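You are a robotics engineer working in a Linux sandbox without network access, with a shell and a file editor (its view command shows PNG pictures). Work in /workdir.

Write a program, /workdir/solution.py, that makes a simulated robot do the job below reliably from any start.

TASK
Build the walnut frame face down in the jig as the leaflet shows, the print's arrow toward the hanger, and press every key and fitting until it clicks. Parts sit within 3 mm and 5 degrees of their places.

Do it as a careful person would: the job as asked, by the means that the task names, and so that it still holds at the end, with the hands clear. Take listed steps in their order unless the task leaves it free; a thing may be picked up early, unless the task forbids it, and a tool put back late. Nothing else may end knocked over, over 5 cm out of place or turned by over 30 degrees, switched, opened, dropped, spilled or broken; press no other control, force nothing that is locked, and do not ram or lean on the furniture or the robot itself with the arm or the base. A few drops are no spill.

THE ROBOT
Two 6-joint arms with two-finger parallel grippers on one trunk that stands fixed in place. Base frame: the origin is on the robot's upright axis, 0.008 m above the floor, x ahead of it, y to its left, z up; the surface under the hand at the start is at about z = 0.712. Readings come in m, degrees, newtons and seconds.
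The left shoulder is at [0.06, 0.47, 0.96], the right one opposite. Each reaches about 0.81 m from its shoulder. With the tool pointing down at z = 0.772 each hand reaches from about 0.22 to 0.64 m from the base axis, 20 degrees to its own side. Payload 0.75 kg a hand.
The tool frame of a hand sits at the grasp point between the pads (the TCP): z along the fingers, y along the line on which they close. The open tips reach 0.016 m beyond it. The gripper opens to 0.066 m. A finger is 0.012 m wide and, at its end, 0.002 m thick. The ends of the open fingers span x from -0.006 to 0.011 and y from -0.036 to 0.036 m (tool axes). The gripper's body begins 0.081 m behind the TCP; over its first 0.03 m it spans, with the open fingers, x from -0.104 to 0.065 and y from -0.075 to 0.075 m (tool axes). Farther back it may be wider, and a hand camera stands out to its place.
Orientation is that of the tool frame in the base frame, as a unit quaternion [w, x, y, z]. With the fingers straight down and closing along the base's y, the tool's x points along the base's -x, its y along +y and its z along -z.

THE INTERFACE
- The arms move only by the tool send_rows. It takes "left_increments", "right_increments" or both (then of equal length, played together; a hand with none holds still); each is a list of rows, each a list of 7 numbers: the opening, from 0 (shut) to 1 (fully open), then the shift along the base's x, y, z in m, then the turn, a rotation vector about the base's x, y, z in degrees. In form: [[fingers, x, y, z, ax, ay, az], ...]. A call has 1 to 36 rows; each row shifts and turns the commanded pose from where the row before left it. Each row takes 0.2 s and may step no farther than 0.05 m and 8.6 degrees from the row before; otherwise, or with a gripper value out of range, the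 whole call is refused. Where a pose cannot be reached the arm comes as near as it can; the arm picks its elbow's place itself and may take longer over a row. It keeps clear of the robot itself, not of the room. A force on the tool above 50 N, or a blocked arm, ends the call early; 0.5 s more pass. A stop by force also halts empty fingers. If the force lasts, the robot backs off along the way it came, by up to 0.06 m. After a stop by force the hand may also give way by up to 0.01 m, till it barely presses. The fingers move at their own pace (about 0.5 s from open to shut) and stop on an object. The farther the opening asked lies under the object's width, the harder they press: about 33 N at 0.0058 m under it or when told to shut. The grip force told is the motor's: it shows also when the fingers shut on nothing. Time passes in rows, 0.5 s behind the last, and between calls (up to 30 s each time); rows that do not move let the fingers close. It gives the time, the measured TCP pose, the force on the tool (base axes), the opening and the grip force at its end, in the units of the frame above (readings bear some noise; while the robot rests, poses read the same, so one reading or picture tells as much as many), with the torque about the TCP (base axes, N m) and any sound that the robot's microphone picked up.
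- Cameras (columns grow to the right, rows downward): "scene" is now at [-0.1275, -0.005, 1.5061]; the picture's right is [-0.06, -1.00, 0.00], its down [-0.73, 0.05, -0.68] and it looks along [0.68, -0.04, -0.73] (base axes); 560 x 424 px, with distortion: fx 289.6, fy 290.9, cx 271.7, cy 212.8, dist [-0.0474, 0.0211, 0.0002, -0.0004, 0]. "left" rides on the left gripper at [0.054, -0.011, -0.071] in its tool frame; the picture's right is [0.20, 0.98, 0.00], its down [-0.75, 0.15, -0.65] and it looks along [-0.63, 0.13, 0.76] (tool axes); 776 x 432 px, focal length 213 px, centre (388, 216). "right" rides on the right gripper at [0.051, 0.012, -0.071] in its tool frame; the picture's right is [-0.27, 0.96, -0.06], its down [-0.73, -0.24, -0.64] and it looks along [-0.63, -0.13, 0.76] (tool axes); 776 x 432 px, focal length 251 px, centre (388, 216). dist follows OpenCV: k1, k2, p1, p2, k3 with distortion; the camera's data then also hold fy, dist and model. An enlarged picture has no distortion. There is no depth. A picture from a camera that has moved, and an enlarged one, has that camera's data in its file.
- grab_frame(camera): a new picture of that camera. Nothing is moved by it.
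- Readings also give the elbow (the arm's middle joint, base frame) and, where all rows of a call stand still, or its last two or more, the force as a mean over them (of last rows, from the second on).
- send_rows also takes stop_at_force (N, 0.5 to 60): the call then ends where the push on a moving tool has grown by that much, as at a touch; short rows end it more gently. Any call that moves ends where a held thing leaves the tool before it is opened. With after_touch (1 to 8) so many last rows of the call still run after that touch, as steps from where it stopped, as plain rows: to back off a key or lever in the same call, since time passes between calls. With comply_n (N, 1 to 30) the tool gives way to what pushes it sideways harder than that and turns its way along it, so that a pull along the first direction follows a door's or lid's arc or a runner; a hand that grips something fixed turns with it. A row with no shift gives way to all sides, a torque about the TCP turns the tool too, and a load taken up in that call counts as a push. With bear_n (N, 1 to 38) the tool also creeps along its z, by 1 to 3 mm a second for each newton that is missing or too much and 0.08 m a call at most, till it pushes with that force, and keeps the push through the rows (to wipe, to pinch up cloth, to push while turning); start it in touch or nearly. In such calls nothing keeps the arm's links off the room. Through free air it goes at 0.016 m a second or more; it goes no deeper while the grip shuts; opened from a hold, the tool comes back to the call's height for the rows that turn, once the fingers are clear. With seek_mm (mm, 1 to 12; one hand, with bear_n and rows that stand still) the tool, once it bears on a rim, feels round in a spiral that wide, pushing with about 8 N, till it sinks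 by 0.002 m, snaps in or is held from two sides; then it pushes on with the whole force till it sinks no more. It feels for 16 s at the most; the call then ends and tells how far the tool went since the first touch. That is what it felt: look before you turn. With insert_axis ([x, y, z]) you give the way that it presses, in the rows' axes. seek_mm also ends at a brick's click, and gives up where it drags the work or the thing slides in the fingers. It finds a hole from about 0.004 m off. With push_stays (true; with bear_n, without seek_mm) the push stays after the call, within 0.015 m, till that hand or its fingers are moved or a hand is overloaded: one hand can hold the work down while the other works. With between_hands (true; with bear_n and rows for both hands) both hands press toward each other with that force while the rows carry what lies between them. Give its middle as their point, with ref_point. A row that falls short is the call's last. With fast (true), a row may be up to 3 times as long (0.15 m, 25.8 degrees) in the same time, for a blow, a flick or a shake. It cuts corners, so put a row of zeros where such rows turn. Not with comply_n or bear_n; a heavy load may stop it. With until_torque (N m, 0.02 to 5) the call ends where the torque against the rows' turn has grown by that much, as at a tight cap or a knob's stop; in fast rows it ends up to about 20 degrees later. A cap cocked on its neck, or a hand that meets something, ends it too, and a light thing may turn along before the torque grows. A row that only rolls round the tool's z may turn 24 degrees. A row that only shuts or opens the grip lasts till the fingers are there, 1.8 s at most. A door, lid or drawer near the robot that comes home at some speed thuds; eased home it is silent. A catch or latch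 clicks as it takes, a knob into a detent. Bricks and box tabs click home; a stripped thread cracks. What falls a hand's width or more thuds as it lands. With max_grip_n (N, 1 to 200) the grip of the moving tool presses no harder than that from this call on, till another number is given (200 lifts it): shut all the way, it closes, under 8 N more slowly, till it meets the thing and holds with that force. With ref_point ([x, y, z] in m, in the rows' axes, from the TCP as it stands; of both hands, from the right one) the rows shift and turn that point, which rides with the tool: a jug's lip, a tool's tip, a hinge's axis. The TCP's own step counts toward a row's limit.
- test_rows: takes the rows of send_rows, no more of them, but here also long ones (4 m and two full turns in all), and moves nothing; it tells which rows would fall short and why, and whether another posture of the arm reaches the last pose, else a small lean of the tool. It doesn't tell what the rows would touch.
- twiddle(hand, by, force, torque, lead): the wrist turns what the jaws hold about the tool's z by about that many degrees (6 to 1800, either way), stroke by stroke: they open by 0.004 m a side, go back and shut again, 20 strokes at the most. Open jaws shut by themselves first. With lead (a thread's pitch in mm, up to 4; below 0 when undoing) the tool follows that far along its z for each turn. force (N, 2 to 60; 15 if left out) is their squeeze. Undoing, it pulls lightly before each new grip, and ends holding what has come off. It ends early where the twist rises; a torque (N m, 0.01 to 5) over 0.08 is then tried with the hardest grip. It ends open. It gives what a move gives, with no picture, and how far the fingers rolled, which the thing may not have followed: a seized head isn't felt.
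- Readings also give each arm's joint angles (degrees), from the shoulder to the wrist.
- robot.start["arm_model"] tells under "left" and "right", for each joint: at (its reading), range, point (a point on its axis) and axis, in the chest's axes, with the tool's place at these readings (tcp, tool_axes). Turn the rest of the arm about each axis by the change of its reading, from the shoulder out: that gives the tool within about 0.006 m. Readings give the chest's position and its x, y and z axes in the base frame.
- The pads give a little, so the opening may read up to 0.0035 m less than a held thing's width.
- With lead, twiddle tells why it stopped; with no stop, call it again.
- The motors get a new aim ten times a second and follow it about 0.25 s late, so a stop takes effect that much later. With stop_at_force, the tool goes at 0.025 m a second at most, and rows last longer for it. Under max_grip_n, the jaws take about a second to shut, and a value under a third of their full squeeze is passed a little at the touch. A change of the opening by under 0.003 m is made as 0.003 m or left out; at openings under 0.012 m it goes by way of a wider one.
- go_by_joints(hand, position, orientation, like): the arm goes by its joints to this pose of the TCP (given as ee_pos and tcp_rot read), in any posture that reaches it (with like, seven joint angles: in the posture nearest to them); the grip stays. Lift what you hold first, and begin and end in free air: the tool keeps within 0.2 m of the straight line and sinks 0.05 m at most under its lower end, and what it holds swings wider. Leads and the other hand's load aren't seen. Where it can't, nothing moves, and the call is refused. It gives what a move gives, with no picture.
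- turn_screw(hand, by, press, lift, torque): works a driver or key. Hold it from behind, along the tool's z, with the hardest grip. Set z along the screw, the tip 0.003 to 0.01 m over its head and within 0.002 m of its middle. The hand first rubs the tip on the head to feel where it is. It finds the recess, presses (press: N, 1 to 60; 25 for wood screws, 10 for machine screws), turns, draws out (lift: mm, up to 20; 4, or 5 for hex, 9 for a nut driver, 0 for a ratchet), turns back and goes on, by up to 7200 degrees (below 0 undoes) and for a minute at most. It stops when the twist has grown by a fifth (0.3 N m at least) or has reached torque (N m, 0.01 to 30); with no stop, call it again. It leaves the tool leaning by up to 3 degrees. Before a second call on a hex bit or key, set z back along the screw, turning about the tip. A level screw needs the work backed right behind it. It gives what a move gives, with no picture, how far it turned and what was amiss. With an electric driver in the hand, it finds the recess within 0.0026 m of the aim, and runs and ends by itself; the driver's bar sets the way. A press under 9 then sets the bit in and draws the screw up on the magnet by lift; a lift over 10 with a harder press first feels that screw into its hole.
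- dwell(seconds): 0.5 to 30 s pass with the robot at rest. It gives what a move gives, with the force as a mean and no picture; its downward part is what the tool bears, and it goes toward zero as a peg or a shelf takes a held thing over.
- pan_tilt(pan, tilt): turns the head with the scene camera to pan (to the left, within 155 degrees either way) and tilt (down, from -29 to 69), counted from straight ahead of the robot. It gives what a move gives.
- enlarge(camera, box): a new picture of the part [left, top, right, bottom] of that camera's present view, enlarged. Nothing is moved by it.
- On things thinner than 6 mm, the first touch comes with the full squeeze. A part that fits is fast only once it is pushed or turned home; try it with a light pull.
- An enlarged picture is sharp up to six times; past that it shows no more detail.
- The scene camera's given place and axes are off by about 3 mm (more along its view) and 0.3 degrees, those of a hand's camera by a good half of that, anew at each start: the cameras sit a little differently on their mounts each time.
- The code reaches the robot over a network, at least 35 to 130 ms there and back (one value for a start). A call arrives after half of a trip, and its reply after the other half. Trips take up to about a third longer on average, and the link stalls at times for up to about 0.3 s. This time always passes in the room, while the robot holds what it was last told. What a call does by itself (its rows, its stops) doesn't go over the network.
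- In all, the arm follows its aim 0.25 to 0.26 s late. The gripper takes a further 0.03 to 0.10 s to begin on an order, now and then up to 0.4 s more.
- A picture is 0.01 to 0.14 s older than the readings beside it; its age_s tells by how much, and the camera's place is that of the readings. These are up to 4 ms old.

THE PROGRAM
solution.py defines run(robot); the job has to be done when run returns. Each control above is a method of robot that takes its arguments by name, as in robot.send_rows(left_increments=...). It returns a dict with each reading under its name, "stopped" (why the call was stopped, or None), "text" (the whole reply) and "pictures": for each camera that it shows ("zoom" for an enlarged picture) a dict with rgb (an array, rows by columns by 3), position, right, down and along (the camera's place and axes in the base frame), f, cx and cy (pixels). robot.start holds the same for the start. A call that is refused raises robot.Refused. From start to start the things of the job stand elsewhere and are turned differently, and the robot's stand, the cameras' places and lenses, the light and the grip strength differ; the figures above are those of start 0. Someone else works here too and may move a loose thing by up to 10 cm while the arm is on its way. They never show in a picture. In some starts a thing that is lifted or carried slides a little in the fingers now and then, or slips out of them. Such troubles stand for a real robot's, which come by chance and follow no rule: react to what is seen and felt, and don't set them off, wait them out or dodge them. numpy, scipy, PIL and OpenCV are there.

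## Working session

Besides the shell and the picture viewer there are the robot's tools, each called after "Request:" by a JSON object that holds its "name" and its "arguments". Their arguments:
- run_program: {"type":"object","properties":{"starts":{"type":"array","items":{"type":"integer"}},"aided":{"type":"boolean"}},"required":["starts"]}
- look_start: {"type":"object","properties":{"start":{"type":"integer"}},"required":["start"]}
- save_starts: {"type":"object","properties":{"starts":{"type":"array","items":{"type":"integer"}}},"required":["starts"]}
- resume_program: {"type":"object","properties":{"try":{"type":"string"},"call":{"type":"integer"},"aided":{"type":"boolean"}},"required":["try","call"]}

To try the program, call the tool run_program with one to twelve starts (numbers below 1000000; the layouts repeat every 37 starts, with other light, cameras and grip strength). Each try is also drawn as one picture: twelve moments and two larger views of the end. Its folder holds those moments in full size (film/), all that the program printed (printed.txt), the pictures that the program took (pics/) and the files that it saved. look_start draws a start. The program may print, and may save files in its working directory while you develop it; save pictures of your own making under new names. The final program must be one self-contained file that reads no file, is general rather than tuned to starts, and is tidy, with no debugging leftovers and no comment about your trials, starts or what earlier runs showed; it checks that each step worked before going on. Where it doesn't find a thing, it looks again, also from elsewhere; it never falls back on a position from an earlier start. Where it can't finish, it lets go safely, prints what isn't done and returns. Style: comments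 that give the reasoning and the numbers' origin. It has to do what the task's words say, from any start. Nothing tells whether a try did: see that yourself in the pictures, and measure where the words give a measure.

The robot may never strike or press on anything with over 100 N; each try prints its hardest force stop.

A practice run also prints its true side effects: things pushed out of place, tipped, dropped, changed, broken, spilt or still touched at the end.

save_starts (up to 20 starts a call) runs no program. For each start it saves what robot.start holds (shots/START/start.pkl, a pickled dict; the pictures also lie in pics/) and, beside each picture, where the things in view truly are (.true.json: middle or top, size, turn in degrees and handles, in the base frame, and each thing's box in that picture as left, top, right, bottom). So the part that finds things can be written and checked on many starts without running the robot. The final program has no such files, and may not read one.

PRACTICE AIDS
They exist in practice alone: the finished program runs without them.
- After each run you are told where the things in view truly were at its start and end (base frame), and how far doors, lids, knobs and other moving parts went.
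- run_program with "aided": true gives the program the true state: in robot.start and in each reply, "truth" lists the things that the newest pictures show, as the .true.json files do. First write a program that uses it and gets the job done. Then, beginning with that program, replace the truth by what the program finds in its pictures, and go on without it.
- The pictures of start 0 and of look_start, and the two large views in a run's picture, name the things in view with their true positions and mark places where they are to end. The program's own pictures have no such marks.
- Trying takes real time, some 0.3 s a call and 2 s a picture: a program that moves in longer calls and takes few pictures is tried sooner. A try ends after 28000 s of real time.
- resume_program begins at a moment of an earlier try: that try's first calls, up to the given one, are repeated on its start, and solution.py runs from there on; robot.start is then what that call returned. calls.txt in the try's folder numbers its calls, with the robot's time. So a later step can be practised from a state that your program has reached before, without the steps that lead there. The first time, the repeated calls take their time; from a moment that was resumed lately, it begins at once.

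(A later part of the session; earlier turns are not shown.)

Request:
{"name": "run_program", "arguments": {"starts": [1,13,19,20,4,5], "aided": true}}

```text
start 1: the program ran to its end; ended at 956 s after 543 calls; force stops 0; side effects: the hand isn't clear of mitre back; picture: runs/030_start1/film.png
truly, at the start (base frame, m): long moulding middle [0.472, 0.298, 0.738], turned -177.0 degrees; short moulding middle [0.422, 0.165, 0.738], turned -177.0 degrees; long moulding middle [0.456, 0.228, 0.738], turned 2.0 degrees; short moulding middle [0.418, 0.375, 0.738], turned 175.0 degrees; acrylic pane middle [0.527, -0.335, 0.793], turned -86.0 degrees; window mount middle [0.566, -0.332, 0.793], turned -86.0 degrees; red pickup print middle [0.605, -0.329, 0.793], turned -86.0 degrees; studded backing board middle [0.641, -0.326, 0.793], turned -86.0 degrees; dovetail key middle [0.325, -0.132, 0.729], turned -165.0 degrees; retaining button middle [0.496, -0.356, 0.728], turned 33.0 degrees; dovetail key middle [0.339, -0.373, 0.729], turned -15.0 degrees; retaining button middle [0.301, -0.222, 0.728], turned 140.0 degrees; dovetail key middle [0.331, 0.088, 0.729], turned -74.0 degrees; retaining button middle [0.335, -0.01, 0.728], turned 87.0 degrees; retaining button middle [0.569, -0.206, 0.728], turned 74.0 degrees; sawtooth hanger middle [0.371, -0.047, 0.728], turned 148.0 degrees
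truly, at the end (base frame, m): long moulding middle [0.579, -0.03, 0.756], turned 94.0 degrees; short moulding middle [0.499, 0.061, 0.756], turned -176.0 degrees; long moulding middle [0.434, -0.04, 0.756], turned -86.0 degrees; short moulding middle [0.514, -0.132, 0.756], turned 4.0 degrees; acrylic pane middle [0.507, -0.036, 0.753], turned -86.0 degrees; window mount middle [0.507, -0.035, 0.756], turned -86.0 degrees; red pickup print middle [0.507, -0.034, 0.759], turned 94.0 degrees; studded backing board middle [0.637, -0.281, 0.793], turned -86.0 degrees; retaining button middle [0.496, -0.356, 0.728], turned 33.0 degrees; dovetail key middle [0.589, -0.13, 0.757], turned -176.0 degrees; retaining button middle [0.301, -0.222, 0.728], turned 140.0 degrees; dovetail key middle [0.575, 0.069, 0.757], turned -85.0 degrees; retaining button middle [0.335, -0.01, 0.728], turned 87.0 degrees; dovetail key middle [0.438, -0.14, 0.757], turned -87.0 degrees; retaining button middle [0.569, -0.206, 0.728], turned 74.0 degrees; sawtooth hanger middle [0.371, -0.047, 0.728], turned 148.0 degrees
truly, parts that move: mailer right inner wall turns from 90 (shut) to 0 (open) degrees: -0 at the start, -0 to -0 on the way, -0 at the end
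<run_path>.Trouble: the backing slipped out of the hand

start 13: the program ran to its end; ended at 1241 s after 750 calls; force stops 0; side effects: none; picture: runs/030_start13/film.png
truly, at the start (base frame, m): long moulding middle [0.433, 0.451, 0.741], turned 5.0 degrees; short moulding middle [0.439, 0.268, 0.741], turned 10.0 degrees; long moulding middle [0.556, 0.487, 0.741], turned 148.0 degrees; short moulding middle [0.381, 0.388, 0.741], turned 178.0 degrees; acrylic pane middle [0.464, -0.202, 0.794], turned -91.0 degrees; window mount middle [0.502, -0.203, 0.794], turned -91.0 degrees; red pickup print middle [0.539, -0.204, 0.794], turned -91.0 degrees; studded backing board middle [0.573, -0.205, 0.794], turned -91.0 degrees; dovetail key middle [0.336, 0.085, 0.733], turned 84.0 degrees; retaining button middle [0.267, -0.166, 0.732], turned 138.0 degrees; retaining button middle [0.281, 0.439, 0.732], turned 38.0 degrees; dovetail key middle [0.335, 0.566, 0.733], turned -143.0 degrees; retaining button middle [0.273, -0.286, 0.732], turned -59.0 degrees; dovetail key middle [0.604, -0.086, 0.733], turned 107.0 degrees; retaining button middle [0.519, -0.316, 0.732], turned 134.0 degrees; sawtooth hanger middle [0.426, 0.557, 0.732], turned -155.0 degrees
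truly, at the end (base frame, m): long moulding middle [0.4, 0.099, 0.758], turned -91.0 degrees; short moulding middle [0.471, 0.19, 0.758], turned 179.0 degrees; long moulding middle [0.538, 0.096, 0.758], turned 89.0 degrees; short moulding middle [0.467, 0.005, 0.758], turned -1.0 degrees; window mount middle [0.468, 0.098, 0.758], turned -91.0 degrees; studded backing board middle [0.468, 0.099, 0.767], turned -91.0 degrees; dovetail key middle [0.395, 0.004, 0.759], turned 88.0 degrees; retaining button middle [0.402, 0.099, 0.771], turned 28.0 degrees; dovetail key middle [0.543, 0.191, 0.759], turned 88.0 degrees; retaining button middle [0.471, 0.189, 0.771], turned -146.0 degrees; dovetail key middle [0.399, 0.195, 0.759], turned -1.0 degrees; retaining button middle [0.536, 0.096, 0.771], turned -84.0 degrees; dovetail key middle [0.538, 0.001, 0.759], turned 179.0 degrees; retaining button middle [0.467, 0.007, 0.771], turned -124.0 degrees; sawtooth hanger middle [0.496, 0.098, 0.77], turned -91.0 degrees; wall buffer middle [0.437, 0.156, 0.772], turned -103.0 degrees

start 19: the program ran to its end; ended at 848 s after 445 calls; force stops 0; side effects: none; picture: runs/030_start19/film.png
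truly, at the start (base frame, m): long moulding middle [0.639, 0.403, 0.728], turned -164.0 degrees; short moulding middle [0.534, 0.321, 0.728], turned -7.0 degrees; long moulding middle [0.566, 0.254, 0.728], turned -179.0 degrees; short moulding middle [0.482, 0.183, 0.728], turned 180.0 degrees; acrylic pane middle [0.559, -0.313, 0.784], turned -87.0 degrees; window mount middle [0.599, -0.311, 0.784], turned -87.0 degrees; red pickup print middle [0.639, -0.309, 0.784], turned -87.0 degrees; studded backing board middle [0.676, -0.307, 0.785], turned -87.0 degrees; dovetail key middle [0.389, -0.068, 0.719], turned 118.0 degrees; retaining button middle [0.366, -0.206, 0.718], turned -155.0 degrees; dovetail key middle [0.362, -0.006, 0.719], turned 79.0 degrees; retaining button middle [0.36, 0.089, 0.718], turned 43.0 degrees; dovetail key middle [0.376, -0.256, 0.719], turned -171.0 degrees; retaining button middle [0.357, -0.095, 0.718], turned 118.0 degrees; dovetail key middle [0.342, 0.361, 0.719], turned 154.0 degrees; retaining button middle [0.475, -0.238, 0.718], turned -41.0 degrees
truly, at the end (base frame, m): long moulding middle [0.619, -0.01, 0.746], turned 93.0 degrees; short moulding middle [0.55, -0.113, 0.746], turned 3.0 degrees; long moulding middle [0.47, -0.018, 0.746], turned -87.0 degrees; short moulding middle [0.54, 0.085, 0.746], turned -177.0 degrees; acrylic pane middle [0.545, -0.013, 0.744], turned -87.0 degrees; window mount middle [0.545, -0.014, 0.746], turned -87.0 degrees; red pickup print middle [0.546, -0.013, 0.749], turned 93.0 degrees; studded backing board middle [0.676, -0.307, 0.785], turned -87.0 degrees; dovetail key middle [0.627, -0.112, 0.748], turned -177.0 degrees; retaining button middle [0.366, -0.206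, 0.718], turned -155.0 degrees; dovetail key middle [0.462, 0.085, 0.748], turned 5.0 degrees; retaining button middle [0.36, 0.089, 0.718], turned 43.0 degrees; retaining button middle [0.357, -0.095, 0.718], turned 118.0 degrees; dovetail key middle [0.617, 0.092, 0.748], turned 95.0 degrees; retaining button middle [0.475, -0.238, 0.718], turned -41.0 degrees; sawtooth hanger middle [0.398, -0.347, 0.718], turned -38.0 degrees
<run_path>.Trouble: the backing slipped out of the hand

start 20: the program ran to its end; ended at 659 s after 408 calls; force stops 4, the hardest at 66 N; side effects: mitre rear is still touched; mitre left is still touched; picture: runs/030_start20/film.png
truly, at the start (base frame, m): long moulding middle [0.466, 0.27, 0.733], turned 5.0 degrees; short moulding middle [0.463, 0.15, 0.733], turned -173.0 degrees; long moulding middle [0.433, 0.202, 0.733], turned 5.0 degrees; short moulding middle [0.409, 0.362, 0.733], turned -139.0 degrees; acrylic pane middle [0.373, -0.353, 0.788], turned -96.0 degrees; window mount middle [0.413, -0.357, 0.788], turned -96.0 degrees; red pickup print middle [0.452, -0.362, 0.788], turned -96.0 degrees; studded backing board middle [0.488, -0.365, 0.788], turned -96.0 degrees; dovetail key middle [0.249, -0.383, 0.724], turned -17.0 degrees; retaining button middle [0.233, -0.341, 0.723], turned -9.0 degrees; dovetail key middle [0.225, 0.071, 0.724], turned 140.0 degrees; retaining button middle [0.246, -0.471, 0.723], turned -31.0 degrees; dovetail key middle [0.345, -0.371, 0.724], turned 41.0 degrees; dovetail key middle [0.303, -0.202, 0.724], turned -153.0 degrees; retaining button middle [0.317, -0.306, 0.723], turned 100.0 degrees; sawtooth hanger middle [0.258, -0.021, 0.723], turned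 -28.0 degrees
truly, at the end (base frame, m): long moulding middle [0.479, -0.063, 0.751], turned 84.0 degrees; short moulding middle [0.417, 0.042, 0.751], turned 174.0 degrees; long moulding middle [0.335, -0.047, 0.751], turned -96.0 degrees; short moulding middle [0.396, -0.153, 0.752], turned -6.0 degrees; acrylic pane middle [0.373, -0.353, 0.788], turned -96.0 degrees; window mount middle [0.413, -0.357, 0.788], turned -96.0 degrees; red pickup print middle [0.452, -0.362, 0.788], turned -96.0 degrees; studded backing board middle [0.488, -0.365, 0.788], turned -96.0 degrees; retaining button middle [0.233, -0.341, 0.723], turned -9.0 degrees; dovetail key middle [0.342, 0.053, 0.753], turned 173.0 degrees; retaining button middle [0.246, -0.471, 0.723], turned -31.0 degrees; dovetail key middle [0.441, -0.273, 0.722], turned 58.0 degrees; dovetail key middle [0.492, 0.037, 0.753], turned -100.0 degrees; retaining button middle [0.317, -0.306, 0.723], turned 100.0 degrees; sawtooth hanger middle [0.258, -0.021, 0.723], turned -28.0 degrees; wall buffer middle [0.265, 0.352, 0.724], turned -159.0 degrees
<run_path>.Trouble: the right arm was stopped: stopped in row 2 (right hand): the force on the tool passed its limit at 58 N (the readings are from after the stop); the commanded pose is now the measured one

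start 4: the program ran to its end; ended at 1204 s after 739 calls; force stops 0; side effects: none; picture: runs/030_start4/film.png
truly, at the start (base frame, m): long moulding middle [0.522, 0.123, 0.738], turned -4.0 degrees; short moulding middle [0.476, 0.297, 0.738], turned -25.0 degrees; long moulding middle [0.399, 0.412, 0.738], turned 19.0 degrees; short moulding middle [0.531, 0.212, 0.738], turned -175.0 degrees; acrylic pane middle [0.507, -0.36, 0.793], turned -89.0 degrees; window mount middle [0.546, -0.36, 0.793], turned -89.0 degrees; red pickup print middle [0.586, -0.359, 0.793], turned -89.0 degrees; studded backing board middle [0.622, -0.359, 0.793], turned -89.0 degrees; dovetail key middle [0.463, -0.424, 0.729], turned -153.0 degrees; retaining button middle [0.337, -0.339, 0.728], turned -161.0 degrees; dovetail key middle [0.397, -0.406, 0.729], turned 91.0 degrees; retaining button middle [0.357, -0.168, 0.728], turned 75.0 degrees; dovetail key middle [0.335, 0.183, 0.729], turned -98.0 degrees; retaining button middle [0.321, 0.078, 0.728], turned 146.0 degrees; dovetail key middle [0.398, -0.222, 0.729], turned 160.0 degrees; retaining button middle [0.394, -0.475, 0.728], turned 114.0 degrees
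truly, at the end (base frame, m): long moulding middle [0.43, -0.061, 0.756], turned -89.0 degrees; short moulding middle [0.505, -0.158, 0.756], turned 1.0 degrees; long moulding middle [0.577, -0.059, 0.756], turned 91.0 degrees; short moulding middle [0.502, 0.038, 0.756], turned -179.0 degrees; acrylic pane middle [0.503, -0.06, 0.753], turned -89.0 degrees; window mount middle [0.502, -0.061, 0.756], turned -89.0 degrees; red pickup print middle [0.503, -0.06, 0.759], turned 91.0 degrees; studded backing board middle [0.502, -0.061, 0.765], turned -89.0 degrees; dovetail key middle [0.429, -0.162, 0.757], turned 91.0 degrees; retaining button middle [0.432, -0.061, 0.77], turned 37.0 degrees; dovetail key middle [0.581, -0.16, 0.757], turned 0.0 degrees; retaining button middle [0.575, -0.059, 0.77], turned 172.0 degrees; dovetail key middle [0.578, 0.041, 0.757], turned -89.0 degrees; retaining button middle [0.502, 0.036, 0.77], turned -110.0 degrees; dovetail key middle [0.426, 0.04, 0.757], turned -180.0 degrees; retaining button middle [0.505, -0.156, 0.77], turned -61.0 degrees

start 5: the program ran to its end; ended at 1237 s after 749 calls; force stops 0; side effects: none; picture: runs/030_start5/film.png
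truly, at the start (base frame, m): long moulding middle [0.42, 0.232, 0.737], turned -3.0 degrees; short moulding middle [0.527, 0.476, 0.737], turned -85.0 degrees; long moulding middle [0.427, 0.331, 0.737], turned 1.0 degrees; short moulding middle [0.37, 0.403, 0.737], turned 177.0 degrees; acrylic pane middle [0.497, -0.239, 0.79], turned -89.0 degrees; window mount middle [0.534, -0.238, 0.79], turned -89.0 degrees; red pickup print middle [0.572, -0.237, 0.79], turned -89.0 degrees; studded backing board middle [0.606, -0.237, 0.79], turned -89.0 degrees; dovetail key middle [0.325, 0.191, 0.729], turned 83.0 degrees; retaining button middle [0.337, -0.058, 0.728], turned -148.0 degrees; dovetail key middle [0.323, 0.109, 0.729], turned -125.0 degrees; retaining button middle [0.376, -0.093, 0.728], turned -158.0 degrees; dovetail key middle [0.319, -0.181, 0.729], turned 64.0 degrees; retaining button middle [0.303, 0.001, 0.728], turned 64.0 degrees; dovetail key middle [0.396, -0.38, 0.729], turned 75.0 degrees; sawtooth hanger middle [0.303, 0.066, 0.727], turned -87.0 degrees
truly, at the end (base frame, m): long moulding middle [0.42, 0.06, 0.754], turned -89.0 degrees; short moulding middle [0.491, -0.032, 0.754], turned 1.0 degrees; long moulding middle [0.559, 0.063, 0.754], turned 91.0 degrees; short moulding middle [0.488, 0.155, 0.754], turned -179.0 degrees; window mount middle [0.49, 0.06, 0.754], turned -89.0 degrees; red pickup print middle [0.491, 0.061, 0.757], turned 91.0 degrees; studded backing board middle [0.49, 0.063, 0.762], turned -89.0 degrees; dovetail key middle [0.56, 0.159, 0.755], turned 90.0 degrees; retaining button middle [0.557, 0.063, 0.767], turned -116.0 degrees; dovetail key middle [0.416, 0.156, 0.755], turned -179.0 degrees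; retaining button middle [0.422, 0.06, 0.767], turned -97.0 degrees; dovetail key middle [0.564, -0.033, 0.755], turned 2.0 degrees; retaining button middle [0.488, 0.153, 0.767], turned -174.0 degrees; dovetail key middle [0.419, -0.036, 0.755], turned -89.0 degrees; retaining button middle [0.491, -0.03, 0.767], turned -128.0 degrees; sawtooth hanger middle [0.518, 0.063, 0.766], turned -89.0 degrees
truly, parts that move: mailer right inner wall turns from 90 (shut) to 0 (open) degrees: -0 at the start, -0 to -0 on the way, -0 at the end
```

```bash
cd /workdir && ls && wc -l src/*.py && cat o.sh b.sh
```

```text
b.sh
dry.sh
exp
mont.py
o.sh
pics
rep
runs
shots
solution.py
src
start0
v
   161 src/10_geometry.py
   153 src/20_shapes.py
   277 src/30_vision.py
    62 src/40_kinematics.py
   322 src/50_arm.py
   240 src/60_bench.py
   106 src/70_calibration.py
   141 src/75_grasps.py
   621 src/80_job.py
  2083 total
#!/bin/bash
sed -E 's/ +/ /g; s/\[ /[/g; s/ \]/]/g; s/([0-9])\. /\1 /g; s/([0-9])\.\]/\1]/g; s/File "solution.py", //g' /workdir/runs/$1/out.txt
#!/bin/bash
cd /workdir; cat src/*.py exp/hook.py exp/$1.py > solution.py; python3 -c "import ast;ast.parse(open('solution.py').read())"; python3 -m pyflakes solution.py 2>/dev/null | grep undefined
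```

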